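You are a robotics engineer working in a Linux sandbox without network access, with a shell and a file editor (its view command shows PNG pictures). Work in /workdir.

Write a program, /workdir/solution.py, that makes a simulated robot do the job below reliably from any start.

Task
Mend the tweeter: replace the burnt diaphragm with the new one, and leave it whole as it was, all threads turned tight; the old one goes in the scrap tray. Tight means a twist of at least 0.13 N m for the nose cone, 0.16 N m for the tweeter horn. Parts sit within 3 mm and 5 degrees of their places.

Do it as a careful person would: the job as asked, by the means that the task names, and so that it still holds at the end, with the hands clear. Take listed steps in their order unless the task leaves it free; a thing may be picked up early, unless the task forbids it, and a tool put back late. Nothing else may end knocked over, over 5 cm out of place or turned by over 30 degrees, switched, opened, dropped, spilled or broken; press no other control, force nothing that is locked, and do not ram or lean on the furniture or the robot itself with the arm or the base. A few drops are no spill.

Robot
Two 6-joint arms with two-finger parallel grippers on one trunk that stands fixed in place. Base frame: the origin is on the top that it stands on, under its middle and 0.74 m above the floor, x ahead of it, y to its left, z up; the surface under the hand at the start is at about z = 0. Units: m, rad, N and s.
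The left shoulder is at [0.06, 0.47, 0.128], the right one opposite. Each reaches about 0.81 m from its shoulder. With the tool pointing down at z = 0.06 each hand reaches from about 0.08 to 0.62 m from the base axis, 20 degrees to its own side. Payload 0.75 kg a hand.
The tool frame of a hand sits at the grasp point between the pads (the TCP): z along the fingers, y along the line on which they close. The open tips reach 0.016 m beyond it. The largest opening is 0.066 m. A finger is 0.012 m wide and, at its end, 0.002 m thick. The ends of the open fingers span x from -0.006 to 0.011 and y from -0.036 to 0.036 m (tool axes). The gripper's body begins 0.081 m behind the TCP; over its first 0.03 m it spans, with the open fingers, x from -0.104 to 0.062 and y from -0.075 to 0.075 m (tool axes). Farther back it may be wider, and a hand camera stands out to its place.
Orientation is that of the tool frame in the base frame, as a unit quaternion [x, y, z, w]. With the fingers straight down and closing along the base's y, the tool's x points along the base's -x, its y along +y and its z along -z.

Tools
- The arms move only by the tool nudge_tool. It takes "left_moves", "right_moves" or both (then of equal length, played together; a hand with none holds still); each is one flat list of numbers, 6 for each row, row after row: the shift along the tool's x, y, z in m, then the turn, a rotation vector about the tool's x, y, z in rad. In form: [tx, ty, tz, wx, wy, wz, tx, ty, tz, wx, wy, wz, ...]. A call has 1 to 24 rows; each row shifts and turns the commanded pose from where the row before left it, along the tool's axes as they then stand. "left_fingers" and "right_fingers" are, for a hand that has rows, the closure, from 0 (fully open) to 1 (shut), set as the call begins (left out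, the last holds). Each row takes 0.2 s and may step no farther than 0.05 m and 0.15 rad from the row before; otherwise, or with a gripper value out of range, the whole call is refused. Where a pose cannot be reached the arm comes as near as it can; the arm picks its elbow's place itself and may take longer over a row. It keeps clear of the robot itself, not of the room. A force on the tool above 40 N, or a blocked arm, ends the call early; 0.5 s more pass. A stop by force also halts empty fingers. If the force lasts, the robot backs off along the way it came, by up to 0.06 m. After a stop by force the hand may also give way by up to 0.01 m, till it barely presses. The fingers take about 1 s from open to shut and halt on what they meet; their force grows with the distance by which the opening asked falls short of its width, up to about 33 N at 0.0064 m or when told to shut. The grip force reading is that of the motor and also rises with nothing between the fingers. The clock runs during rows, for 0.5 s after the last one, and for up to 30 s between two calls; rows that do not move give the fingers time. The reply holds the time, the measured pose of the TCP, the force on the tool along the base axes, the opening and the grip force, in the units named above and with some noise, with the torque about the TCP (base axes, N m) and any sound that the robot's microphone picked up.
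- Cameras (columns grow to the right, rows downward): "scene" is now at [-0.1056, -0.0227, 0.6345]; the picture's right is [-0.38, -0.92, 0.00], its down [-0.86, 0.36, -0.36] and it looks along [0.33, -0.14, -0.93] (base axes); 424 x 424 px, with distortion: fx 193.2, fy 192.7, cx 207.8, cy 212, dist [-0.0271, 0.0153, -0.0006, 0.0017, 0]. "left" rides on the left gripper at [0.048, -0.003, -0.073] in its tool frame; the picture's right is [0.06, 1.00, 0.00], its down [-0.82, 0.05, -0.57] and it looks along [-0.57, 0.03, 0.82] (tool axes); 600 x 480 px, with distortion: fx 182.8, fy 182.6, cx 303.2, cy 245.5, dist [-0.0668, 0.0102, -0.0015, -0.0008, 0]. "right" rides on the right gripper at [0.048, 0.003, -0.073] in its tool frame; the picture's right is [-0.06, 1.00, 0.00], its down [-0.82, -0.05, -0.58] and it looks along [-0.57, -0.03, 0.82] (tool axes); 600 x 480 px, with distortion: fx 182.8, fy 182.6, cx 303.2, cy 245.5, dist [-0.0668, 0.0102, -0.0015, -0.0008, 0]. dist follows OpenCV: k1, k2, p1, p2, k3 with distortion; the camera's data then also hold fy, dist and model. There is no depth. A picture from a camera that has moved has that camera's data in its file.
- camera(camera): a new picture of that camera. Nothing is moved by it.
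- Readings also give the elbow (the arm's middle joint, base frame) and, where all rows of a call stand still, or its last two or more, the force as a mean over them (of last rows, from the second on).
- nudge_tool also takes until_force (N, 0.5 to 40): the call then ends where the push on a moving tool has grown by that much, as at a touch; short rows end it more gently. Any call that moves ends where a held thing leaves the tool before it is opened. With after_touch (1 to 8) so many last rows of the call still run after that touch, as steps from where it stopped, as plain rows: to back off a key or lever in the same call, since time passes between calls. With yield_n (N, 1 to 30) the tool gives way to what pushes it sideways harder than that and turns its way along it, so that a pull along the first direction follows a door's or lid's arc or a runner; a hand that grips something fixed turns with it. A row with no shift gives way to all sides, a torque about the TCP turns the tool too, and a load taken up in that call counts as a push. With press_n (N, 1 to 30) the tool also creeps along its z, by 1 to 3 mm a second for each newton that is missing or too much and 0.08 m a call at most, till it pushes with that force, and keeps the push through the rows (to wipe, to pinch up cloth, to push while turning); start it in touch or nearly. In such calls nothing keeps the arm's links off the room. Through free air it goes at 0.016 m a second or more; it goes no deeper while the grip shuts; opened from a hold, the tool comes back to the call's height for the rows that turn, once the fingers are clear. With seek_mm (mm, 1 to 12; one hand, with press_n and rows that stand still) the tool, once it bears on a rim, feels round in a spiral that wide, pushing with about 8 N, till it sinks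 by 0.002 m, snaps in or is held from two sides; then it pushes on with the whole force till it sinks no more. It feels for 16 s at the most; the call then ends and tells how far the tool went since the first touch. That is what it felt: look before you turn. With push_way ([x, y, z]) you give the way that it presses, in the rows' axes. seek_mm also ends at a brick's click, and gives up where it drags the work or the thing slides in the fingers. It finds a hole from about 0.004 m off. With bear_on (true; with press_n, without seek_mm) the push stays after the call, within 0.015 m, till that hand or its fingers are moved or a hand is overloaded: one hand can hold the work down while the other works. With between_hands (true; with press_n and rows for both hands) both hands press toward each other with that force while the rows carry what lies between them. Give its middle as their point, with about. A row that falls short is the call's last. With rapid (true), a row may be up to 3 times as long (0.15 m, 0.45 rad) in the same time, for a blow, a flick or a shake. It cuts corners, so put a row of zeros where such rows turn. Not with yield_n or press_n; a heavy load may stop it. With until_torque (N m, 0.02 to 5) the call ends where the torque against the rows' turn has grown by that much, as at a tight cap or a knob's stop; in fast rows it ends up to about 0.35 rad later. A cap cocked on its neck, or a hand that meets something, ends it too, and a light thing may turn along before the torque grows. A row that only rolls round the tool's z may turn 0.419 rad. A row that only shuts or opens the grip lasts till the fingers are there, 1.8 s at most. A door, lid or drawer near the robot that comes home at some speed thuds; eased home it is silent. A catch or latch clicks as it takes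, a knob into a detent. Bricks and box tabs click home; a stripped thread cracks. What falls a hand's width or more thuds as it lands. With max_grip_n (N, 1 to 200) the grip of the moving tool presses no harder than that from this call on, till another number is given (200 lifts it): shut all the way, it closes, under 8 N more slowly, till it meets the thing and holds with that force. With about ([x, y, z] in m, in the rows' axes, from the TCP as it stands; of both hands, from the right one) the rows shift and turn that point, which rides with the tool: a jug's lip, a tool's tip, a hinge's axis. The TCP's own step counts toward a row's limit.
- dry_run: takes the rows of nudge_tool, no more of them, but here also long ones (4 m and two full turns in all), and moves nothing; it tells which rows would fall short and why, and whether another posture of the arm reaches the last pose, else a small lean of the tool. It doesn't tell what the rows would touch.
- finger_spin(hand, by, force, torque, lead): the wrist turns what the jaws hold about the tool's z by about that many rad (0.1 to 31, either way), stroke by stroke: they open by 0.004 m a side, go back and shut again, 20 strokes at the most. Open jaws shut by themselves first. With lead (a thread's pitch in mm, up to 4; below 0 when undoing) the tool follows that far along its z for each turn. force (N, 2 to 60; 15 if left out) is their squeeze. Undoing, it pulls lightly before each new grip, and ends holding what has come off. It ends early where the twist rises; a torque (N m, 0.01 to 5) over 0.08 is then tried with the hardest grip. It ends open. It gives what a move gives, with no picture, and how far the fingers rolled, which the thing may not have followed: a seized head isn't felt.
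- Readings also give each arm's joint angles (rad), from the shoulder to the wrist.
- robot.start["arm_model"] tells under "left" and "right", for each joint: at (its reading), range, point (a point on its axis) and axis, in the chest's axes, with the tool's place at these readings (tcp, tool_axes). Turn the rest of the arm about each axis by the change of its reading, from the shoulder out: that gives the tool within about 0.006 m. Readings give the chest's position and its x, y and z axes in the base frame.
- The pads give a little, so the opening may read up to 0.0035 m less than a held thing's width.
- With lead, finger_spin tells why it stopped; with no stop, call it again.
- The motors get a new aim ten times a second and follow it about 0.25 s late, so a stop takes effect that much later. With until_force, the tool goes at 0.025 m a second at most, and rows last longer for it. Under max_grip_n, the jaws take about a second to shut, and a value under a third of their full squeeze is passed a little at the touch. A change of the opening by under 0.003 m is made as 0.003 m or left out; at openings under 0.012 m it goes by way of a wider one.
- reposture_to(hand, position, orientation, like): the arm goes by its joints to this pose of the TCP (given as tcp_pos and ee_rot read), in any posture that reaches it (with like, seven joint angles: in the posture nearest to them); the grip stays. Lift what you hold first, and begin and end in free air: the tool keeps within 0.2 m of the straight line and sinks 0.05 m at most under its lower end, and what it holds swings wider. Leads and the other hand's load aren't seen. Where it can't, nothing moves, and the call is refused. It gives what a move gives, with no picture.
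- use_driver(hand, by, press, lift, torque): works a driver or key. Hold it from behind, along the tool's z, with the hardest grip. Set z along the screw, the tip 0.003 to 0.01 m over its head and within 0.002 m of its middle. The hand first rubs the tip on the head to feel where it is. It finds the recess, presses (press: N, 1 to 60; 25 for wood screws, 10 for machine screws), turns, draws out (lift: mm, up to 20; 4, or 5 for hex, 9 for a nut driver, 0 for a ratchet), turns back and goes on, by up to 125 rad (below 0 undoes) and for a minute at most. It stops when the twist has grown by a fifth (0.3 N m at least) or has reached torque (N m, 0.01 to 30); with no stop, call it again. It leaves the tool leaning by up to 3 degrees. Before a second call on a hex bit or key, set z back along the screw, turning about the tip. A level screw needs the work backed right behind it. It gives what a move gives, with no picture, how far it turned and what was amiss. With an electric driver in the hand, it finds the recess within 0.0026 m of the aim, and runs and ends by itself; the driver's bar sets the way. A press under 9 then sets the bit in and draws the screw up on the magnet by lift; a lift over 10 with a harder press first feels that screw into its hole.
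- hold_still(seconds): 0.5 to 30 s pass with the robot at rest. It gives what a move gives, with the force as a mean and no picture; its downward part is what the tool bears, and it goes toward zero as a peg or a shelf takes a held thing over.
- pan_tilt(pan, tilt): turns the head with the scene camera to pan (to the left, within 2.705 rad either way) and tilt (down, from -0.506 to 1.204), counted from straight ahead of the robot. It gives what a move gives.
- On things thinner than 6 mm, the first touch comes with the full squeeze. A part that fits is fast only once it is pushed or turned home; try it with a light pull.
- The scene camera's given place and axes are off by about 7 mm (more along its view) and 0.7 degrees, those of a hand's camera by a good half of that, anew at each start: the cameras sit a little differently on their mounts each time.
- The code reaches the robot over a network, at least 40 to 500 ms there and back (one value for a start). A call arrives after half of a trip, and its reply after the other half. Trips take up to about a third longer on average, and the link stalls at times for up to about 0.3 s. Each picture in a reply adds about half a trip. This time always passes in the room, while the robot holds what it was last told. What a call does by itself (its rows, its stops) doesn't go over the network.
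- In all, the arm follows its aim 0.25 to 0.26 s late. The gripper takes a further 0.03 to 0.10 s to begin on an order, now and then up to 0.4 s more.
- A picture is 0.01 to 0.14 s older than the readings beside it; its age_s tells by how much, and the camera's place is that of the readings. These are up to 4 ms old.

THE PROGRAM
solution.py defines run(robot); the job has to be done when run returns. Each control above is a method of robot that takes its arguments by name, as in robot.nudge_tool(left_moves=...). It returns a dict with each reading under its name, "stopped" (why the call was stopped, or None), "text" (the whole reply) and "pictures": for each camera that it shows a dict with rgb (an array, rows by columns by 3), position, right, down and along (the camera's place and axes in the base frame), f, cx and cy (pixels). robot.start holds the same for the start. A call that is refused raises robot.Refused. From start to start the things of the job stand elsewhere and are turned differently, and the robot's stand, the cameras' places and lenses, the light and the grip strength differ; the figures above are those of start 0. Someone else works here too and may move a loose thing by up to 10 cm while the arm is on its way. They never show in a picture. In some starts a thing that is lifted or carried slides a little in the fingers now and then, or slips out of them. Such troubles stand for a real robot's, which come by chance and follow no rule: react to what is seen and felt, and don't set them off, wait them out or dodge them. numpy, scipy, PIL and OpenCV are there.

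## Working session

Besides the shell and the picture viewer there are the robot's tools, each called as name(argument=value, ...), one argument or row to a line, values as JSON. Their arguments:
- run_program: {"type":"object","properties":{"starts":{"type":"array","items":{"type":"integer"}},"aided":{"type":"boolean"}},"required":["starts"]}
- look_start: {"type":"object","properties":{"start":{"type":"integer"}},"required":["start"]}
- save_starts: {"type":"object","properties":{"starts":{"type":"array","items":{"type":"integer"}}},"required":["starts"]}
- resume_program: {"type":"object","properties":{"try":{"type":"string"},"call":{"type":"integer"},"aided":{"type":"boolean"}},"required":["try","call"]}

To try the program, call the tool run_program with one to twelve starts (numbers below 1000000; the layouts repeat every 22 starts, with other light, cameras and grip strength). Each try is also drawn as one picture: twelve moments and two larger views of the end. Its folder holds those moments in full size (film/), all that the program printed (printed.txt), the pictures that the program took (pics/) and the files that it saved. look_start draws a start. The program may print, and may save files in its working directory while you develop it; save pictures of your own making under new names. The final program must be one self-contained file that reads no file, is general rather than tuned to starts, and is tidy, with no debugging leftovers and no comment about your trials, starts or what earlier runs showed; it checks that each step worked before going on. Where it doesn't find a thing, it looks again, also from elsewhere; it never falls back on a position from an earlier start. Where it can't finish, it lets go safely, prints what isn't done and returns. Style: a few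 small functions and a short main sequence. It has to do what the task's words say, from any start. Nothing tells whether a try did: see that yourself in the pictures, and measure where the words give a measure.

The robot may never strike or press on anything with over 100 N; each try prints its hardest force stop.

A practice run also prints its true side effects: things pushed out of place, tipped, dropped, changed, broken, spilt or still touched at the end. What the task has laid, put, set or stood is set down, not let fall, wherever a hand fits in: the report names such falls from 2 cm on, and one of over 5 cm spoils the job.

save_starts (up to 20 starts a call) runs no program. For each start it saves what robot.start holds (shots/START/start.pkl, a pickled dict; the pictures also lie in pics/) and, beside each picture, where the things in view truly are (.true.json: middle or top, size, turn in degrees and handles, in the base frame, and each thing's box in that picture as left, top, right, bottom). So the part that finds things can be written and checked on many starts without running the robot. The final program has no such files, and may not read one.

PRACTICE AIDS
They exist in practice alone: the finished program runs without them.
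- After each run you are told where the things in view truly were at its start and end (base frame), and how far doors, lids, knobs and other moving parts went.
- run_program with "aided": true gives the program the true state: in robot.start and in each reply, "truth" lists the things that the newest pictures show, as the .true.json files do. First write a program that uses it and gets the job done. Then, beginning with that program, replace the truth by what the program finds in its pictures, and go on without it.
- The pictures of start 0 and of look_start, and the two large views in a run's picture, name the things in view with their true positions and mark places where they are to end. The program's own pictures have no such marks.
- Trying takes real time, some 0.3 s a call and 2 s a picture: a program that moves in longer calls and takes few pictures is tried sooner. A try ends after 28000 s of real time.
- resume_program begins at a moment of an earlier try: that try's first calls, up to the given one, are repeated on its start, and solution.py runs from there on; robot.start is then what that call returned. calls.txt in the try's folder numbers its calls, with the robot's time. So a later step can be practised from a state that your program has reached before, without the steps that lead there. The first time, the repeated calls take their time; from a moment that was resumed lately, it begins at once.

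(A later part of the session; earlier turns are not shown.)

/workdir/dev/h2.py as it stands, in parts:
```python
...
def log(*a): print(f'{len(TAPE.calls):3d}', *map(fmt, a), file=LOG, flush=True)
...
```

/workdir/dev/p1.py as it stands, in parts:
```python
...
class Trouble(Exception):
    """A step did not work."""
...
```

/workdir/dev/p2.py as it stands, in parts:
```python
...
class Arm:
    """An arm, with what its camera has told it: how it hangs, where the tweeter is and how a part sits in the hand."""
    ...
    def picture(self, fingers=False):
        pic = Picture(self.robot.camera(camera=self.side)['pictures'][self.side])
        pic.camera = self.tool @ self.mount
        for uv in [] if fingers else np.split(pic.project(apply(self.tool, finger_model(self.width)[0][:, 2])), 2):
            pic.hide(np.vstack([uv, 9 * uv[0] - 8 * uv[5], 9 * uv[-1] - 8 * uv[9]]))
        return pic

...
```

```bash
cd /workdir; cat dev/p3.py; cat dev/h2.py; cat dev/b2.py; cat dev/v.py
```

```text
# ---- Finding things

def head_pictures(robot):
    for pan, tilt in (-.25, 1.15), (.3, 1.1), (-.7, 1.):
        robot.pan_tilt(pan=pan, tilt=tilt)
        yield Picture(robot.camera(camera='scene')['pictures']['scene'])


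def sightings(robot, model, yaws=(0.,)):
    """The likeliest places of a thing as the head sees it, from one direction after another."""
    for pic in head_pictures(robot):
        for T in pic.search(model, grid([.17, -.03, 0], [.18, .4], .004), yaws, 2, .06):
            yield T[:3, 3]


def free_spots(robot, arm, count):
    """Places on the bare table top, well clear of everything and of each other, nearest to the middle first."""
    places = np.stack(np.broadcast_arrays(*np.mgrid[0:.65:.004, -.75:.1:.004], 0.), -1)
    for pic in head_pictures(robot):
        reach, way = (np.linalg.norm(places - p, axis=-1) for p in (arm.shoulder, [.2, 0, 0]))
        usable = (reach > .25) & (reach < .48) & (way > .25) & (places[..., 0] > .2)
        shade = cv2.GaussianBlur(np.log(pic.sample(pic.project(places)).clip(1)), (0, 0), 1)
        hue = np.diff(shade)
        bare = np.linalg.norm(hue - np.median(hue[usable], 0), axis=-1) < .1
        bare &= np.hypot(*np.gradient(shade.mean(-1))) < .04
        good, spots = usable & (.004 * cv2.distanceTransform(np.uint8(bare), cv2.DIST_L2, 5) > .085), []
        while good.any() and len(spots) < count:
            spots.append(places[good][np.argmin(way[good])])
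            good &= np.linalg.norm(places - spots[-1], axis=-1) > .09
        if len(spots) == count:
            return spots
    raise Trouble('there is no room to lay the parts down')


def find_tweeter(arm, guesses):
    """Bring the hand over the tweeter, which is near one of these places, and measure both."""
    mounted = False
    for aside, place in zip(ASIDES, guesses):
        arm.tweeter = upright(flat(place))
        arm.travel(arm.over(.19) + aside, .066)
        mounted = mounted or arm.fit_mount()
        if mounted and (arm.look(.06) or arm.look(.14)):
            arm.settle(arm.over(.16), tries=1)
            if arm.look():
                return
    raise Trouble('the tweeter is not to be seen')


def see_part(pic, part, near, reach):
    """The pose of a loose part near this place, or None."""
    spread = [.006, .006, .005, .2, .2, .001] if part is NEW else [.004, .004, .001, .01, .01, .001]
    guesses = pic.search(part.model, grid(near, reach, .002), count=4)
    T, share = best(pic.fit(part.model, T, spread, T @ upright(part.height * UP), (4, 3, 2, 2)) for T in guesses)
    return T if share > .3 else None


# ---- Steps

def clear_of(part):
    """The height that the part's foot must keep over the tweeter."""
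    return CONE_TOP if part is HORN else STUD_TOP


def grip_on_tweeter(arm, part, rise=0.):
    """With the open fingers round a part of the tweeter, centre them and shut them."""
    for _ in range(3):
        arm.look()
        place = arm.over(part.seat + rise + part.hold)
        if np.linalg.norm(arm.at - place) > .0015:
            arm.settle(place, .0012, 2)
        if arm.grip(part, arm.over(part.seat + rise)):
            return
        arm.open(part)
    raise Trouble(f'the fingers do not get hold of the {part.name}')


def comes_up(arm):
    """Whether the held part follows a light pull; if not, the hand gives in again."""
    arm.look()
    aim, z = arm.aim, arm.foot[2]
    arm.glide(arm.over(z + .008))
    arm.look()
    if arm.foot[2] > z + .004:
        return True
    arm.play([aim])
    return False


def unscrew(arm, part):
    for stroke in range(1, 3 * part.strokes):
        arm.roll(-ROLL, part.pitch)
        if stroke >= part.strokes and comes_up(arm):
            return
        arm.open(part)
        arm.roll(ROLL)
        grip_on_tweeter(arm, part, min(stroke, part.strokes - .7) * part.pitch * ROLL / np.pi)
    raise Trouble(f'the {part.name} does not come off')


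def take_off(arm, part):
    """Take the top part off the tweeter and hold it clear."""
    arm.travel(arm.over(max(part.seat + part.height + .045, TRAVEL)), 2 * part.radius + .016)
    if part.pitch:
        arm.roll(ROLL)
    arm.look()
    arm.settle(arm.over(max(part.seat + part.height, STUD_TOP) + .024))
    arm.look()
    arm.glide(arm.over(part.seat + part.hold))
    grip_on_tweeter(arm, part)
    if part.pitch:
        unscrew(arm, part)
    for _ in range(8):
        if arm.foot[2] > clear_of(part) + .008:
            arm.look()
            if part.pitch:
                arm.roll(0)
            return
        arm.glide(arm.over(arm.foot[2] + .012))
    raise Trouble(f'the {part.name} sticks')


def set_down(arm, place):
    """Stand the held part at a place and leave it. Gives where it stands."""
    part = arm.part
    arm.settle(place + .012 * UP, .0015, 2)
    arm.glide(place - .004 * UP)
    foot = arm.foot
    arm.picture()
    arm.open(part)
    arm.glide(flat(arm.at, foot[2] + part.height + .03))
    arm.picture()
    return foot


def pick_up(arm, part, guesses):
    """Take a loose part that stands at or near one of these places."""
    for aside, place in zip(ASIDES, guesses):
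        arm.travel(place + aside + (part.height + .07) * UP, 2 * part.radius + .016)
        pic = arm.picture()
        T = see_part(pic, part, place, .012 if part is not NEW else .04)
        T = see_part(pic, part, place, .14) if T is None else T
        if T is None:
            continue
        place = apply(T, part.height / 2 * UP) - part.height / 2 * UP
        arm.settle(place + (part.height + .026) * UP)
        T = see_part(arm.picture(), part, place, .008)
        if T is None:
            continue
        place = apply(T, part.height / 2 * UP) - part.height / 2 * UP
        arm.glide(place + part.hold * UP)
        if np.linalg.norm(arm.at - place - part.hold * UP) > .0015:
            arm.settle(place + part.hold * UP, .0012, 2)
        if arm.grip(part, place):
            arm.picture()
            arm.glide(arm.foot + .02 * UP)
            return
        arm.open(part)
    raise Trouble(f'the {part.name} could not be picked up')


def scrap(robot, arm):
    """Lay the held part in the middle of the tray."""
    for aside, place in zip(ASIDES, sightings(robot, tray_model, YAWS)):
        arm.travel(flat(place, .1) + aside)
        pic = arm.picture()
        guesses = pic.search(tray_model, grid(flat(place), .12, .005), YAWS)
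        T, share = best(pic.fit(tray_model, T, [.01, .01, .003, .03, .03, .2]) for T in guesses)
        if share > .4:
            arm.travel(flat(T[:3, 3], .06))
            return set_down(arm, flat(T[:3, 3], TRAY_FLOOR))
    raise Trouble('the scrap tray is not to be seen')


def hand_over(robot, giver, taker):
    """Fetch the new diaphragm to the corner of the tweeter's board that both arms reach best."""
    find_tweeter(giver, repeat(taker.over(0)))
    pick_up(giver, NEW, (place + .006 * UP for place in sightings(robot, far_diaphragm_model)))
    corners = np.array([[x, y, BOARD_TOP] for x in (-.058, .058) for y in (-.041, .041)])
    corner = min(apply(taker.tweeter, corners), key=lambda p: (
        np.linalg.norm(p[:2]) < .11, max(np.linalg.norm(p - arm.shoulder) for arm in (giver, taker))))
    same = np.argmin(np.linalg.norm(apply(giver.tweeter, corners) - corner, axis=1))
    giver.travel(apply(giver.tweeter, corners[same]) + .05 * UP)
    giver.look()
    set_down(giver, apply(giver.tweeter, corners[same]))
    return corner


def enter(arm, part):
    """Get the held part's bore over the stud or the collar."""
    rim = COLLAR_TOP if part is HORN else STUD_TOP
    arm.settle(arm.over(clear_of(part) + .014), tries=1)
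    arm.look()
    arm.settle(arm.over(clear_of(part) + .005))
    arm.look()
    if part is HORN:
        arm.glide(arm.over(.075))
        arm.glide(arm.over(rim + .005))
        arm.look()
    for aside in [0, 0, 0], [.002, 0, 0], [-.002, 0, 0], [0, .002, 0], [0, -.002, 0]:
        arm.stir(arm.over(rim - .004) + aside)
        arm.look()
        if arm.foot[2] < rim - .0015 or part is HORN:
            return
        arm.settle(arm.over(rim + .004), tries=1)
        arm.look()
    raise Trouble(f'the {part.name} does not go on')


def slide_home(arm, part):
    for _ in range(5):
        if arm.foot[2] > part.seat + .008:
            arm.glide(flat(arm.foot, max(part.seat + .003, arm.foot[2] - .014)))
    arm.stir(flat(arm.foot, part.seat - .003), .005)
    arm.look()
    if arm.foot[2] > part.seat + .004:
        raise Trouble(f'the {part.name} does not go home')


def screw_home(arm, part):
    """Run the part down its thread, then twist it well past what counts as tight."""
    rise, seated = (part.strokes - .7) * part.pitch * ROLL / np.pi, False
    for _ in range(3 * part.strokes + 4):
        start = arm.angles[6]
        if seated:
            arm.roll(start + (.45 if part is HORN else .9), step=.05, until_torque=part.twist + .06)
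            if arm.stopped:
                return
        else:
            arm.roll(ROLL, part.pitch, until_torque=.1)
            seated = bool(arm.stopped)
        rise = 0 if seated else max(0, rise - (arm.angles[6] - start) * part.pitch / (2 * np.pi))
        arm.open(part)
        arm.roll(arm.angles[0] if seated else -ROLL)
        grip_on_tweeter(arm, part, rise)
    raise Trouble(f'the {part.name} does not get tight')


def put_on(arm, part):
    """Put the held part on the tweeter and make it fast."""
    arm.travel(arm.over(clear_of(part) + .03))
    if part.pitch:
        arm.roll(-ROLL)
    enter(arm, part)
    if part.pitch:
        screw_home(arm, part)
    else:
        slide_home(arm, part)
    arm.open(part)
    arm.glide(arm.over(max(part.seat + part.height, STUD_TOP) + .03))
    arm.look()


def rest(arm):
    arm.travel(arm.shoulder * [0, .9, 0] + [.3, 0, .26], .066)


def run(robot):
    left, right = Arm(robot, 'left'), Arm(robot, 'right')
    rest(left)
    rest(right)
    places = dict(zip((HORN, CONE, BUSH), free_spots(robot, right, 3)))
    find_tweeter(right, sightings(robot, far_tweeter_model))
    for part in HORN, CONE, BUSH:
        take_off(right, part)
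        right.travel(places[part] + .04 * UP)
        places[part] = set_down(right, places[part])
    take_off(right, BURNT)
    scrap(robot, right)
    rest(right)
    places[NEW] = hand_over(robot, left, right)
    rest(left)
    for part in NEW, BUSH, CONE, HORN:
        pick_up(right, part, repeat(places[part]))
        put_on(right, part)
    rest(right)


# ================================================================ dev harness
import pickle, traceback, time, sys, os
LOG = open('log.txt', 'w'); MARKS = []; TAPE = None; ARMS = {}
def fmt(v):
    if isinstance(v, np.ndarray): return '[' + ' '.join(f'{x:.4g}' for x in v.ravel()) + ']'
    return f'{v:.4g}' if isinstance(v, float) else str(v)
def log(*a): print(f'{len(TAPE.calls):3d}', *map(fmt, a), file=LOG, flush=True)
def mm(v): return np.round(np.asarray(v, float) * 1000, 1) + 0
def deg(v): return np.round(np.degrees(v), 1) + 0
def chain():
    f, out = sys._getframe(2), []
    while f and f.f_code.co_name != 'run':
        n = f.f_code.co_name
        if n[0] not in '_<' and n not in ('play', 'take', 'call'): out.append(n)
        f = f.f_back
    return '/'.join(out[::-1][-3:])
def truth(name): return next((t for t in TAPE.truth if name in t['name']), None)
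def tstr(arm, part=None):
    m, out = truth('magnet'), ''
    part = part or arm.part
    t = part and truth(part.name)
    if m and t and arm.tweeter is not None:
        rel = np.array(t['centre']) - flat(m['centre']) - part.height / 2 * UP
        out = f"TRUE {part.name[:4]} {fmt(mm(rel))} y{(t['yaw'] - m['yaw']) % 360:.0f} t{t['tilt']} my{m['yaw']:.0f}"
    return out
def pack(r):
    r = dict(r); r['pictures'] = {k: dict(p, rgb=cv2.imencode('.png', p['rgb'], [cv2.IMWRITE_PNG_COMPRESSION, 1])[1]) for k, p in (r.get('pictures') or {}).items()}
    return r
def unpack(r, n):
    r = dict(r); r['pictures'] = {k: dict(p, rgb=cv2.imdecode(p['rgb'], 1), call=n, name=k) for k, p in (r.get('pictures') or {}).items()}
    return r
class Refused(Exception): pass
class Tape:
    def __init__(s, robot, path=None, n=0):
        s.robot, s.calls, s.old, s.out = robot, [], [], open('tape.pkl', 'wb')
        s.Refused = robot.Refused if robot else Refused
        if path: s.src = open(path, 'rb'); s.first = pickle.load(s.src)
        else: s.first = pack(robot.start)
        s.n = n; pickle.dump(s.first, s.out)
        s.start = unpack(s.first, 0); s.truth = s.start.get('truth', []); s.t0 = time.time()
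    def __getattr__(s, name):
        def call(**kw):
            i = len(s.calls)
            if i < s.n:
                was, kw0, r = pickle.load(s.src)
                assert was == name, f'tape call {i + 1}: {was} against {name}'
            else:
                if s.robot is None: raise EOFError('end of tape')
                try: r = pack(getattr(s.robot, name)(**kw))
                except s.Refused as e: r = {'refused': str(e)}
            s.calls.append(name); pickle.dump((name, kw, r), s.out); s.out.flush()
            if 'refused' in r: log('REFUSED', r['refused']); raise s.Refused(r['refused'])
            if r.get('truth'): s.truth = list({t['name']: t for t in s.truth + r['truth']}.values())
            return unpack(r, i + 1)
        return call
def _wrap(cls, name):
    def deco(f):
        old = getattr(cls, name); setattr(cls, name, lambda s, *a, **k: f(old, s, *a, **k))
    return deco
@_wrap(Arm, 'take')
def _take(old, s, r):
    old(s, r); ARMS[s.side] = s
    if not TAPE.calls: return
    h = s.side; c = s.over(0) if s.tweeter is not None else 0
    s.lastpart = s.part or getattr(s, 'lastpart', None)
    extra = ' '.join(l for l in r['text'].split('\n') if not l.startswith(('t:', 'left_', 'right_', 'chest', 'head', 'left joints', 'right joints')))
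    log(chain(), f"t{r['t']:.0f} {h[0]}", 'foot' if s.part else 'tcp', mm(s.foot - c), 'lag', mm((s.read - s.aim)[:3, 3]), 'tilt', deg(s.tool[:2, 2]), 'q6', s.angles[6], 'F', np.array(r[h + '_contact_force']), 'Tz', r[h + '_wrist_torque'][2], 'w', mm(s.width), r[h + '_gripper_force'], tstr(s, s.lastpart), ('STOP ' + r['stopped']) if r['stopped'] else '', 'NOTE ' + extra if extra.strip() else '')
@_wrap(Arm, 'picture')
def _picture(old, s, *a, **k):
    pic = old(s, *a, **k)
    MARKS.append(dict(call=pic.data['call'], side=s.side, tag=chain(), tool=s.tool, read=s.read, X=s.mount, W=s.tweeter, width=s.width, truth=list(TAPE.truth), part=s.part and s.part.name, grasp=s.grasp, uv=[], fits=[]))
    pic.mark = MARKS[-1]
    return pic
def _note(pic, model, T0, T, share):
    name = model.__name__[:-6]
    if hasattr(pic, 'mark'):
        pic.mark['uv'].append(pic.project(apply(T, model(apply(inv(T), pic.camera[:3, 3]))[0][:, 2]))); pic.mark['fits'].append((name, T, share))
    log('  FIT', name, round(float(share), 2), 'moved', mm((T - T0)[:3, 3]), 'tilt', deg(T[:2, 2]), 'at', mm(T[:3, 3]))
class _Fit(tuple): pass
@_wrap(Picture, 'fit')
def _fit(old, s, model, T0, *a, **k):
    out = _Fit(old(s, model, T0, *a, **k)); out.args = s, model, T0
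    if sys._getframe(2).f_code.co_name != '<genexpr>': _note(s, model, T0, *out)
    return out
_best = best
def best(fits):
    f = _best(fits)
    if hasattr(f, 'args'): _note(*f.args, *f)
    return f
@_wrap(Arm, 'look')
def _look(old, s, *a, **k):
    W = s.tweeter; ok = old(s, *a, **k)
    log('  LOOK', chain(), ok, 'tweeter moved', mm((s.tweeter - W)[:2, 3]), 'yaw', deg(heading(s.tweeter)), 'sag', mm(s.sag), 'lean', deg(s.lean[:2]), 'foot' if s.part else 'tcp', mm(s.foot - s.over(0)), tstr(s))
    return ok
_run = run
def run(robot):
    global TAPE
    TAPE = Tape(robot, *REPLAY)
    try: _run(TAPE)
    except Exception: traceback.print_exc(file=LOG); print(traceback.format_exc()[-300:])
    finally:
        log('real seconds', round(time.time() - TAPE.t0)); LOG.flush()
        pickle.dump(MARKS, open('marks.pkl', 'wb'))
# b2.py [final | extra.py...] [@run n]  -> solution.py
import sys, glob
a = sys.argv[1:]; rep = ()
if len(a) >= 2 and a[-2].startswith('@'):
    rep = (sorted(glob.glob(f'/workdir/runs/{a[-2][1:]}*'))[0] + '/tape.pkl', int(a[-1])); a = a[:-2]
rd = lambda f: open('/workdir/dev/' + f).read()
src = ''.join(map(rd, ('p1.py', 'p2.py', 'p3.py')))
if a != ['final']: src += ''.join(map(rd, a)) + rd('h2.py') + f'REPLAY = {rep!r}\n'
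open('/workdir/solution.py', 'w').write(src)
# v.py RUN            : list pictures;  v.py RUN cols scale x0,y0,x1,y1 call...  -> pics/m.png (call_ = no overlay)
import pickle, glob, sys
exec(''.join(open('/workdir/dev/'+f).read() for f in ('p1.py','p2.py','p3.py')))
sys.path.insert(0,'/workdir/dev')
from vis0 import draw, mont
def folder(run): return sorted(glob.glob(f'/workdir/runs/{run}') or glob.glob(f'/workdir/runs/{run}*'))[0]
def tape(run):
    f=open(folder(run)+'/tape.pkl','rb'); out=[(None,None,pickle.load(f))]
    while True:
        try: out.append(pickle.load(f))
        except EOFError: return out
def marks(run): return {m['call']:m for m in pickle.load(open(folder(run)+'/marks.pkl','rb'))}
def picture(calls,m,hide=True):
    p=calls[m['call']][2]['pictures'][m['side']]; pic=Picture(dict(p,rgb=cv2.imdecode(p['rgb'],1))); pic.camera=m['tool']@m['X']; pic.m=m
    for uv in np.split(pic.project(apply(m['tool'], finger_model(m['width'])[0][:, 2])), 2) if hide else []:
        pic.hide(np.vstack([uv, 9 * uv[0] - 8 * uv[5], 9 * uv[-1] - 8 * uv[9]]))
    return pic
def crop(pic,box,sc,pts=(),gamma=.75,label=None):
    im=(255*(pic.data['rgb']/255.)**gamma).astype(np.uint8); x0,y0,x1,y1=map(int,box)
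    im=cv2.copyMakeBorder(im,200,200,200,200,0)[y0+200:y1+200,x0+200:x1+200]
    out=draw(dict(rgb=im),[],sc)
    for u,col in zip(pts,[(0,255,0),(255,0,255),(255,255,0),(0,0,255)]*5): draw(None,np.reshape(u,(-1,2))-[x0,y0],sc,col,out)
    cv2.putText(out,label or f"{pic.m['call']} {pic.m['tag'][-24:]}",(3,14),0,.45,(0,255,255),1); return out
if __name__=='__main__':
    M=marks(sys.argv[1])
    if len(sys.argv)==2: print([(k,m['tag']) for k,m in M.items()]); sys.exit()
    C=tape(sys.argv[1])
    mont([crop(picture(C,M[int(k.strip('_'))]),sys.argv[4].split(','),float(sys.argv[3]),M[int(k)]['uv'] if not k.endswith('_') else ()) for k in sys.argv[5:]],int(sys.argv[2]))
```

```bash
cd /workdir; ls runs | tail -8; ls runs/019_start10 runs/019_start10/film; tail -n 42 runs/019_start10/log.txt | cut -c1-260
```

```text
015_start1
016_start1
017_start1
018_start1
019_start1
019_start10
019_start11
019_start21
runs/019_start10:
calls.txt
film
film.png
log.txt
marks.pkl
pics
printed.txt
solution.py
tape.pkl

runs/019_start10/film:
00_0s.png
01_13s.png
02_16s.png
03_30s.png
04_46s.png
05_57s.png
06_68s.png
07_79s.png
08_91s.png
09_105s.png
10_123s.png
11_132s.png
 49 take_off/unscrew/open t101 r tcp [0.1 1.5 88.9] lag [-0.4 0.9 1] tilt [0.1 -0.3] q6 -2.84 F [0.5 1.9 0.5] Tz 0.01 w 65.5 0 TRUE horn [0 0 45] y221 t0 my-116  
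 50 take_off/unscrew/roll t105 r tcp [-0.3 0.8 89] lag [-0.8 0.2 1.1] tilt [0 -0.6] q6 2.831 F [0.5 1 -0.5] Tz 0.05 w 65.5 0.1 TRUE horn [0 0 45] y221 t0 my-116  
 51   FIT tweeter 0.6 moved [-0.2 0 0.1] tilt [0.2 0.3] at [163.8 2 0.1]
 51   LOOK take_off/unscrew/grip_on_tweeter True tweeter moved [0.1 0.4] yaw 62.5 sag -3.3 lean [-0.2 -1.5] tcp [-0.4 0.4 88.9] 
 52 unscrew/grip_on_tweeter/settle t109 r tcp [-0.8 0.1 85.6] lag [-0.8 0.1 -0.9] tilt [0.2 -0.1] q6 2.831 F [0.3 3.5 0.3] Tz -0.04 w 65.5 0 TRUE horn [0 0 45] y221 t0 my-116  
 53 unscrew/grip_on_tweeter/grip t110 r tcp [0 -0.5 85.4] lag [0.8 -0.6 -0.2] tilt [0.1 -0.2] q6 2.831 F [-0.3 -0.4 0.5] Tz 0.01 w 55.1 32.4 TRUE horn [-1 0 45] y221 t0 my-116  
 54 take_off/unscrew/roll t114 r foot [0.2 0.8 46.5] lag [0.5 0.2 0.4] tilt [0.1 -0.2] q6 -2.845 F [-0.7 2.9 -0.5] Tz -0.05 w 55.1 33.4 TRUE horn [0 1 47] y186 t0 my-116  
 55   FIT horn 0.55 moved [-0.6 -1 -1.5] tilt [0.3 1.5] at [163.6 2.2 45]
 55   FIT tweeter 0.89 moved [-0.1 0.2 -0.1] tilt [-0.1 -0.1] at [164 2.6 -0.1]
 55   LOOK take_off/unscrew/comes_up True tweeter moved [-0.3 0] yaw 62.5 sag -3.3 lean [-0.1 -1.4] foot [0.4 0.7 46.5] TRUE horn [0 1 47] y186 t0 my-116
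 56 unscrew/comes_up/glide t116 r foot [0 -2.3 50.3] lag [0.3 -3.3 -10.3] tilt [0 -0.9] q6 -2.847 F [0.3 0.9 -5.5] Tz 0.02 w 55.1 32.9 TRUE horn [-1 -2 50] y186 t1 my-116  
 57   FIT horn 0.48 moved [-0.4 -1.3 -1.6] tilt [0.4 2.3] at [163.3 -1.1 48.8]
 57   FIT tweeter 0.89 moved [0.2 0 0.1] tilt [-0.1 -0.1] at [164 2.4 0.1]
 57   LOOK take_off/unscrew/comes_up True tweeter moved [0.1 -0.3] yaw 62.5 sag -3.4 lean [-0.1 -1.2] foot [-0.2 -2.1 50.3] TRUE horn [-1 -2 50] y186 t1 my-116
 58 take_off/unscrew/comes_up t117 r foot [0.6 1.6 48.7] lag [0.7 0.7 2.6] tilt [0.1 0] q6 -2.848 F [0.4 4.5 -0.2] Tz 0.01 w 55.1 32.9 TRUE horn [0 1 49] y186 t0 my-116  
 59 take_off/unscrew/open t119 r tcp [0.2 0.8 89] lag [0.7 0.5 2.1] tilt [0.1 0] q6 -2.848 F [0.3 1.3 -0.1] Tz -0.02 w 66.1 0.1 TRUE horn [0 0 45] y186 t0 my-116  
 60 take_off/unscrew/roll t122 r tcp [-0.4 -0.3 89] lag [0.1 -0.6 2.1] tilt [-0.1 -0.5] q6 2.836 F [-0.3 -1 -0.7] Tz 0.08 w 66.1 0.1 TRUE horn [0 0 45] y186 t0 my-116  
 61   FIT tweeter 0.59 moved [-0.3 -0.7 -0.1] tilt [0.3 0.4] at [163.5 1.4 -0.1]
 61   LOOK take_off/unscrew/grip_on_tweeter True tweeter moved [0.2 -0.1] yaw 62.5 sag -3.3 lean [-0.3 -1.7] tcp [-0.6 -0.2 89.1] 
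 62 unscrew/grip_on_tweeter/settle t126 r tcp [0.7 -0.6 87.6] lag [0.7 -0.6 1.1] tilt [-0.1 -0.1] q6 2.827 F [0.8 1.3 -0.3] Tz 0.04 w 66.1 0 TRUE horn [0 0 45] y186 t0 my-116  
 63 unscrew/grip_on_tweeter/grip t128 r tcp [0.3 -0.1 87.7] lag [-0.4 0.5 0.1] tilt [-0.1 0.1] q6 2.827 F [0 1 -0.1] Tz 0.04 w 55.4 33.5 TRUE horn [0 0 45] y186 t0 my-116  
 64 take_off/unscrew/roll t132 r foot [3.9 3.8 47] lag [0 0 0] tilt [0.4 0.8] q6 -2.84 F [-0.1 3.1 0.3] Tz -0.01 w 0 25.7 TRUE horn [0 0 45] y178 t0 my135 STOP stopped in row 15 (right hand): the held thing left the tool; the commanded pose is now the measured
Traceback (most recent call last):
  File "solution.py", line 839, in run
    try: _run(TAPE)
         ~~~~^^^^^^
  File "solution.py", line 727, in run
    take_off(right, part)
    ~~~~~~~~^^^^^^^^^^^^^
  File "solution.py", line 574, in take_off
    unscrew(arm, part)
    ~~~~~~~^^^^^^^^^^^
  File "solution.py", line 554, in unscrew
    arm.roll(-ROLL, part.pitch)
    ~~~~~~~~^^^^^^^^^^^^^^^^^^^
  File "solution.py", line 411, in roll
    self.play([self.aim @ upright(pitch * a / (2 * np.pi) * UP, a) for a in angles], **options)
    ~~~~~~~~~^^^^^^^^^^^^^^^^^^^^^^^^^^^^^^^^^^^^^^^^^^^^^^^^^^^^^^^^^^^^^^^^^^^^^^^^^^^^^^^^^^
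  File "solution.py", line 353, in play
    raise Trouble(self.stopped)
<run_path>.Trouble: stopped in row 15 (right hand): the held thing left the tool; the commanded pose is now the measured one
 64 real seconds 207
```

```bash
cd /workdir; cat > /tmp/f.py <<'E'
import cv2,sys,numpy as np,glob
fs=sorted(glob.glob(sys.argv[1]+'/film/*'))
ims=[cv2.imread(fs[int(i)]) for i in sys.argv[2:]]
print([i.shape for i in ims])
cv2.imwrite('/workdir/pics/m.png',np.hstack(ims))
E
python3 /tmp/f.py runs/019_start10 10 11; sed -n 20,52p runs/019_start10/log.txt | cut -c1-250
```

```text
[(400, 640, 3), (400, 640, 3)]
 21 take_off/settle t46 r tcp [-1.1 0.6 117.6] lag [-1.1 0.6 -0.4] tilt [-0.2 0.1] q6 2.836 F [0.1 0.9 -0.5] Tz 0 w 66.1 0.2   
 22   FIT tweeter 0.65 moved [0.1 0.2 0.1] tilt [-0.2 -0.1] at [164.9 3.2 0.1]
 22   LOOK take_off True tweeter moved [-0.3 0] yaw 62.5 sag -3.3 lean [-0.1 -1.6] tcp [-0.8 0.6 117.5] 
 23 take_off/glide t49 r tcp [0.9 1.1 87] lag [1.3 2.1 11.1] tilt [0.1 0.4] q6 2.836 F [0 0.1 2.2] Tz 0.02 w 66.1 0.1   
 24   FIT tweeter 0.57 moved [0 0.3 0.1] tilt [0 -0.2] at [164.6 3.3 0.1]
 24   LOOK take_off/grip_on_tweeter True tweeter moved [0 0.1] yaw 62.6 sag -3.4 lean [-0.1 -1.5] tcp [1 1 86.9] 
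 25 take_off/grip_on_tweeter/settle t52 r tcp [0.9 0.4 82.3] lag [0.9 0.4 0.3] tilt [0.1 0] q6 2.834 F [1.2 5.3 -0.9] Tz 0.02 w 66.1 0.1   
 26 take_off/grip_on_tweeter/grip t54 r tcp [-0.3 1 82.2] lag [-1.2 0.6 -0.1] tilt [0 0.1] q6 2.834 F [2.2 7.4 2.1] Tz 0.02 w 54.8 33.3   
 27 take_off/unscrew/roll t57 r foot [-0.7 -0.1 40.9] lag [-1 0.3 -0.6] tilt [-0.1 0.2] q6 -2.838 F [-0.3 1.4 -0.9] Tz -0.09 w 54.8 33.1 TRUE horn [0 0 42] y324 t0 my-116  
 28 take_off/unscrew/open t59 r tcp [0 0.8 83.3] lag [-0.9 0.4 -0.4] tilt [-0.1 0.2] q6 -2.847 F [-0.3 3.2 -0.7] Tz -0.06 w 65.8 0 TRUE horn [0 0 42] y325 t0 my-116  
 29 take_off/unscrew/roll t63 r tcp [0 0.4 84] lag [-0.9 0 0.3] tilt [0 0.1] q6 2.831 F [-0.6 -0.5 -1.7] Tz 0.05 w 65.8 0.1 TRUE horn [0 0 42] y325 t0 my-116  
 30   FIT tweeter 0.56 moved [-0.2 0 0.2] tilt [0 0] at [164.3 3.1 0.2]
 30   LOOK take_off/unscrew/grip_on_tweeter True tweeter moved [-0.2 0] yaw 62.6 sag -3.5 lean [-0.1 -1.5] tcp [0.2 0.4 83.9] 
 31 unscrew/grip_on_tweeter/grip t64 r tcp [0.1 0.7 83.9] lag [-1 0.3 0.3] tilt [-0.1 0.2] q6 2.843 F [0.1 3.8 0.2] Tz 0.14 w 55.7 33 TRUE horn [0 0 42] y324 t0 my-116  
 32 take_off/unscrew/roll t68 r foot [-0.2 -0.2 42.3] lag [-0.8 -0.1 -0.1] tilt [0 0.2] q6 -2.836 F [0.8 0.9 -2.4] Tz -0.09 w 55.7 33.4 TRUE horn [0 0 43] y290 t0 my-116  
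 33 take_off/unscrew/open t70 r tcp [0.4 0.8 84.9] lag [-0.7 0.3 0] tilt [0.1 0.3] q6 -2.843 F [-0.2 2.9 -0.1] Tz -0.09 w 65.8 0.1 TRUE horn [0 0 43] y290 t0 my-116  
 34 take_off/unscrew/roll t73 r tcp [0.5 0.3 85.2] lag [-0.6 -0.2 0.3] tilt [0.1 0.2] q6 2.834 F [0.8 4.1 0.1] Tz 0.05 w 65.8 0.1 TRUE horn [0 0 43] y290 t0 my-116  
 35   FIT tweeter 0.56 moved [0.3 -0.3 -0.1] tilt [0 0] at [164.6 2.8 -0.1]
 35   LOOK take_off/unscrew/grip_on_tweeter True tweeter moved [0.2 -0.2] yaw 62.4 sag -3.4 lean [-0.1 -1.5] tcp [0.2 0.5 85.3] 
 36 unscrew/grip_on_tweeter/grip t75 r tcp [0.1 0.5 85.4] lag [-0.7 -0.2 0.4] tilt [0.1 0.2] q6 2.845 F [0.6 3.3 -0.6] Tz -0.02 w 54.8 32.8 TRUE horn [0 0 43] y290 t0 my-116  
 37 take_off/unscrew/roll t79 r foot [-0.3 -0.5 44.2] lag [-0.8 -0.6 0.5] tilt [-0.1 0] q6 -2.834 F [-0.4 -3.2 -2.8] Tz -0.06 w 54.8 33.1 TRUE horn [0 0 44] y256 t0 my-117  
 38 take_off/unscrew/open t81 r tcp [0 0.1 86.8] lag [-0.8 -0.6 0.4] tilt [-0.1 0.1] q6 -2.84 F [-0.3 0.6 0.4] Tz 0 w 65.8 0 TRUE horn [0 0 44] y257 t0 my-117  
 39 take_off/unscrew/roll t84 r tcp [0.3 0.4 87.3] lag [-0.5 -0.3 0.9] tilt [0.1 0.2] q6 2.829 F [0.5 0.7 -0.9] Tz 0.06 w 65.8 0 TRUE horn [0 0 44] y257 t0 my-117  
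 40   FIT tweeter 0.58 moved [0 -0.3 0] tilt [-0.1 -0.1] at [164.6 2.6 0]
 40   LOOK take_off/unscrew/grip_on_tweeter True tweeter moved [-0.1 -0.4] yaw 62.2 sag -3.4 lean [0 -1.4] tcp [0.4 0.8 87.3] 
 41 unscrew/grip_on_tweeter/settle t88 r tcp [-0.2 0.2 88.1] lag [-0.2 0.2 2] tilt [0 0.5] q6 2.827 F [0.9 1 -0.8] Tz 0.01 w 65.8 0.1 TRUE horn [0 0 44] y257 t0 my-117  
 42 unscrew/grip_on_tweeter/settle t92 r tcp [0 0.1 86.3] lag [0 0.1 0.2] tilt [-0.2 -0.2] q6 2.827 F [0.4 1.4 0.5] Tz -0.01 w 65.8 0.1 TRUE horn [0 0 44] y257 t0 my-117  
 43 unscrew/grip_on_tweeter/grip t93 r tcp [0.5 0 86.4] lag [0.5 -0.1 0.1] tilt [0 -0.2] q6 2.827 F [0.8 0.5 -0.2] Tz 0.03 w 55.7 33.1 TRUE horn [0 0 44] y256 t0 my-117  
 44 take_off/unscrew/roll t97 r foot [-0.5 0.1 44.5] lag [-0.6 0 -0.9] tilt [0 -0.3] q6 -2.834 F [-0.1 2.6 0.5] Tz -0.06 w 55.7 33 TRUE horn [0 0 45] y220 t0 my-116  
 45   FIT horn 0.52 moved [-0.5 -1.3 -1.6] tilt [0.3 1.7] at [163.5 1.2 42.9]
 45   FIT tweeter 0.88 moved [-0.8 0 -0.3] tilt [0 -0.1] at [163.7 2.5 -0.3]
 45   LOOK take_off/unscrew/comes_up True tweeter moved [-0.8 -0.1] yaw 62.5 sag -3.1 lean [0 -1.3] foot [0.2 0.1 44.8] TRUE horn [0 0 45] y220 t0 my-116
 46 unscrew/comes_up/glide t98 r foot [0.2 -2 48] lag [-0.6 -2.7 -10.9] tilt [-0.1 -1] q6 -2.84 F [0.9 0.9 -4.9] Tz -0.06 w 55.7 33 TRUE horn [-1 -2 48] y220 t1 my-116  
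```

View /workdir/pics/m.png

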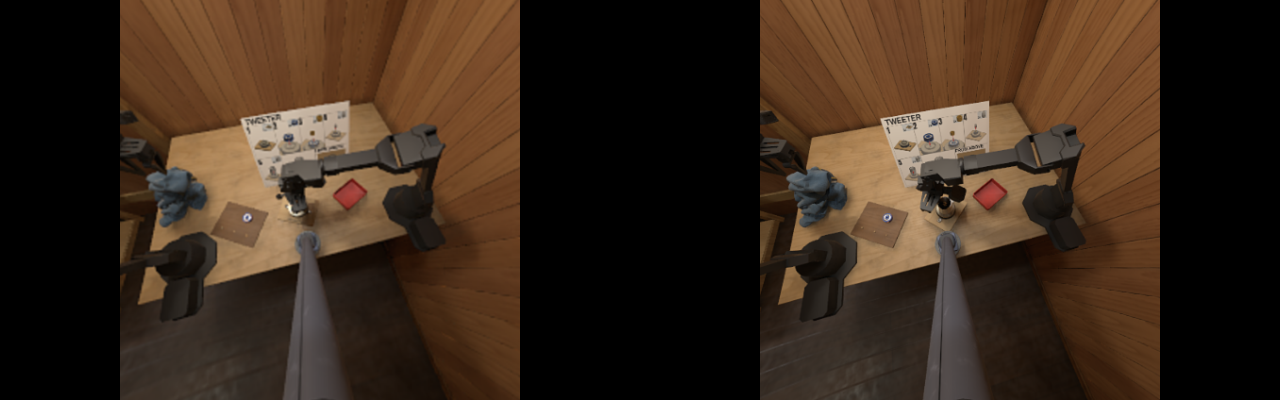

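```bash
cd /workdir; cat > dev/x1.py <<'E'

_roll = Arm.roll
def _r(s, to, pitch=0., **k):
    if len(TAPE.calls) < 63: return _roll(s, to, pitch, **k)
    s.picture()
    for i in range(8):
        _roll(s, s.angles[6] - .7, pitch)
        log([ (t['name'], t['centre'], t['yaw'], t['tilt']) for t in TAPE.truth if 'horn' in t['name'] or 'magnet' in t['name']])
        if i % 2: s.picture()
    raise Trouble('end')
Arm.roll = _r
E
python3 dev/b2.py x1.py @019_start10 63; tail -3 runs/019_start10/calls.txt | cut -c1-200
```

```text
62 126.2 s nudge_tool
63 127.7 s nudge_tool
64 132.2 s nudge_tool
```

resume_program(
  try="019_start10",
  call=63,
  aided=true,
)

```text
start 10: the program ran to its end; ended at 139 s after 13 calls; force stops 0; side effects: tw horn is still touched; picture: runs/020_start10/film.png
truly, at the start (base frame, m): tweeter magnet middle [0.16, 0.009, 0.037], turned -116.0 degrees; new diaphragm middle [0.172, 0.23, 0.016], turned 23.0 degrees; nose cone middle [0.16, 0.009, 0.082], turned -116.0 degrees; tweeter horn middle [0.16, 0.009, 0.067], turned -116.0 degrees; scrap top [0.175, -0.236, 0.004], turned -62.0 degrees; tweeter leaflet middle [0.404, -0.069, 0.133], turned -91.0 degrees; peg board middle [0.16, 0.269, 0.008], turned -120.0 degrees; scrap tray middle [0.175, -0.236, 0.014], turned -62.0 degrees; blue t-shirt middle [0.367, 0.528, 0.044], its own corners (two of the hem, then the upper outer ends) [[0.359, 0.622, 0.003], [0.386, 0.518, 0.002], [0.239, 0.609, 0.012], [0.427, 0.597, 0.001]], the middle of its top edge [0.336, 0.418, 0.005], 12% lying open
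truly, at the end (base frame, m): tweeter magnet middle [0.161, 0.004, 0.037], turned -12.0 degrees; new diaphragm middle [0.172, 0.23, 0.016], turned 23.0 degrees; brass bush middle [0.161, 0.004, 0.06], turned -12.0 degrees; nose cone middle [0.161, 0.004, 0.082], turned -12.0 degrees; tweeter horn middle [0.161, 0.004, 0.073], turned 17.0 degrees; burnt diaphragm middle [0.161, 0.004, 0.047], turned -12.0 degrees; scrap top [0.175, -0.236, 0.004], turned -62.0 degrees; tweeter leaflet middle [0.404, -0.069, 0.133], turned -91.0 degrees; blue t-shirt middle [0.367, 0.528, 0.044], its own corners (two of the hem, then the upper outer ends) [[0.359, 0.622, 0.003], [0.386, 0.518, 0.002], [0.239, 0.609, 0.012], [0.427, 0.597, 0.001]], the middle of its top edge [0.336, 0.418, 0.005], 12% lying open; scrap tray middle [0.175, -0.236, 0.014], turned -62.0 degrees; peg board middle [0.16, 0.269, 0.008], turned -120.0 degrees
~~^^^^^^^^^^^^^
  File "solution.py", line 574, in take_off
    unscrew(arm, part)
    ~~~~~~~^^^^^^^^^^^
  File "solution.py", line 554, in unscrew
    arm.roll(-ROLL, part.pitch)
    ~~~~~~~~^^^^^^^^^^^^^^^^^^^
  File "solution.py", line 748, in _r
    raise Trouble('end')
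<run_path>.Trouble: end
```

```bash
cd /workdir; awk '$1>=63' runs/020_start10/log.txt | cut -c1-250 | head -30
```

```text
 63 unscrew/grip_on_tweeter/grip t128 r tcp [0.3 -0.1 87.7] lag [-0.4 0.5 0.1] tilt [-0.1 0.1] q6 2.827 F [0 1 -0.1] Tz 0.04 w 55.4 33.5 TRUE horn [0 0 45] y186 t0 my-116  
 65 take_off/unscrew/roll t130 r foot [1.1 -1.1 43.7] lag [0.6 -0.5 -0.9] tilt [-0.3 0] q6 2.161 F [2 4.4 0.2] Tz -0.71 w 55.1 31.2 TRUE horn [0 0 45] y188 t0 my-90  
 65 [('tweeter magnet', [0.16, 0.007, 0.037], -90.0, 0), ('tweeter horn', [0.16, 0.007, 0.072], 98.0, 0)]
 66 take_off/unscrew/roll t131 r foot [1.6 -2.5 43.2] lag [1.1 -1.7 -1.5] tilt [-0.3 -0.3] q6 1.457 F [-0.1 -1.4 -0.2] Tz -0.54 w 55.1 32.2 TRUE horn [0 0 45] y188 t0 my-51  
 66 [('tweeter magnet', [0.16, 0.005, 0.037], -51.0, 0), ('tweeter horn', [0.16, 0.005, 0.072], 137.0, 0)]
 68 take_off/unscrew/roll t133 r foot [1.4 -2.7 42.8] lag [0.9 -1.8 -2.1] tilt [-0.3 -0.4] q6 0.752 F [-1.1 -6.1 0.2] Tz -0.4 w 55.4 31.7 TRUE horn [0 0 45] y188 t0 my-12  
 68 [('tweeter magnet', [0.161, 0.004, 0.037], -12.0, 0), ('tweeter horn', [0.161, 0.004, 0.072], 176.0, 0)]
 69 take_off/unscrew/roll t134 r foot [1.3 -3.4 43.3] lag [0.9 -2.4 -1.8] tilt [-0.4 -0.5] q6 0.044 F [-0.1 -4.2 -1.6] Tz -0.08 w 55.1 32.3 TRUE horn [0 0 45] y229 t0 my-12  
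 69 [('tweeter magnet', [0.161, 0.004, 0.037], -12.0, 0), ('tweeter horn', [0.161, 0.004, 0.072], -143.0, 0)]
 71 take_off/unscrew/roll t135 r foot [1.9 -2.8 43.7] lag [1.3 -1.9 -1.5] tilt [-0.2 -0.4] q6 -0.656 F [0.8 2.3 -0.6] Tz -0.04 w 55.1 31.9 TRUE horn [0 1 46] y269 t1 my-12  
 71 [('tweeter magnet', [0.161, 0.004, 0.037], -12.0, 0), ('tweeter horn', [0.161, 0.005, 0.073], -103.0, 1)]
 72 take_off/unscrew/roll t136 r foot [2 -2.7 43.8] lag [1.4 -1.8 -1.6] tilt [-0.1 -0.4] q6 -1.358 F [0.6 2.1 0.2] Tz -0.03 w 55.1 31.9 TRUE horn [0 1 46] y309 t1 my-12  
 72 [('tweeter magnet', [0.161, 0.004, 0.037], -12.0, 0), ('tweeter horn', [0.161, 0.005, 0.073], -63.0, 1)]
 74 take_off/unscrew/roll t137 r foot [2.2 -2.6 43.9] lag [1.5 -1.8 -1.7] tilt [0 -0.4] q6 -2.059 F [-0.4 -1.6 -0.1] Tz -0.06 w 55.1 31.6 TRUE horn [1 1 46] y349 t1 my-12  
 74 [('tweeter magnet', [0.161, 0.004, 0.037], -12.0, 0), ('tweeter horn', [0.162, 0.005, 0.073], -23.0, 1)]
 75 take_off/unscrew/roll t138 r foot [2 -3 44] lag [1.3 -2.1 -1.7] tilt [-0.1 -0.5] q6 -2.756 F [-1.3 -4.4 -1.1] Tz -0.03 w 55.1 31.6 TRUE horn [0 0 46] y29 t1 my-12  
 75 [('tweeter magnet', [0.161, 0.004, 0.037], -12.0, 0), ('tweeter horn', [0.161, 0.004, 0.073], 17.0, 1)]
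Traceback (most recent call last):
  File "solution.py", line 850, in run
    try: _run(TAPE)
         ~~~~^^^^^^
  File "solution.py", line 727, in run
    take_off(right, part)
    ~~~~~~~~^^^^^^^^^^^^^
  File "solution.py", line 574, in take_off
    unscrew(arm, part)
    ~~~~~~~^^^^^^^^^^^
  File "solution.py", line 554, in unscrew
    arm.roll(-ROLL, part.pitch)
    ~~~~~~~~^^^^^^^^^^^^^^^^^^^
```

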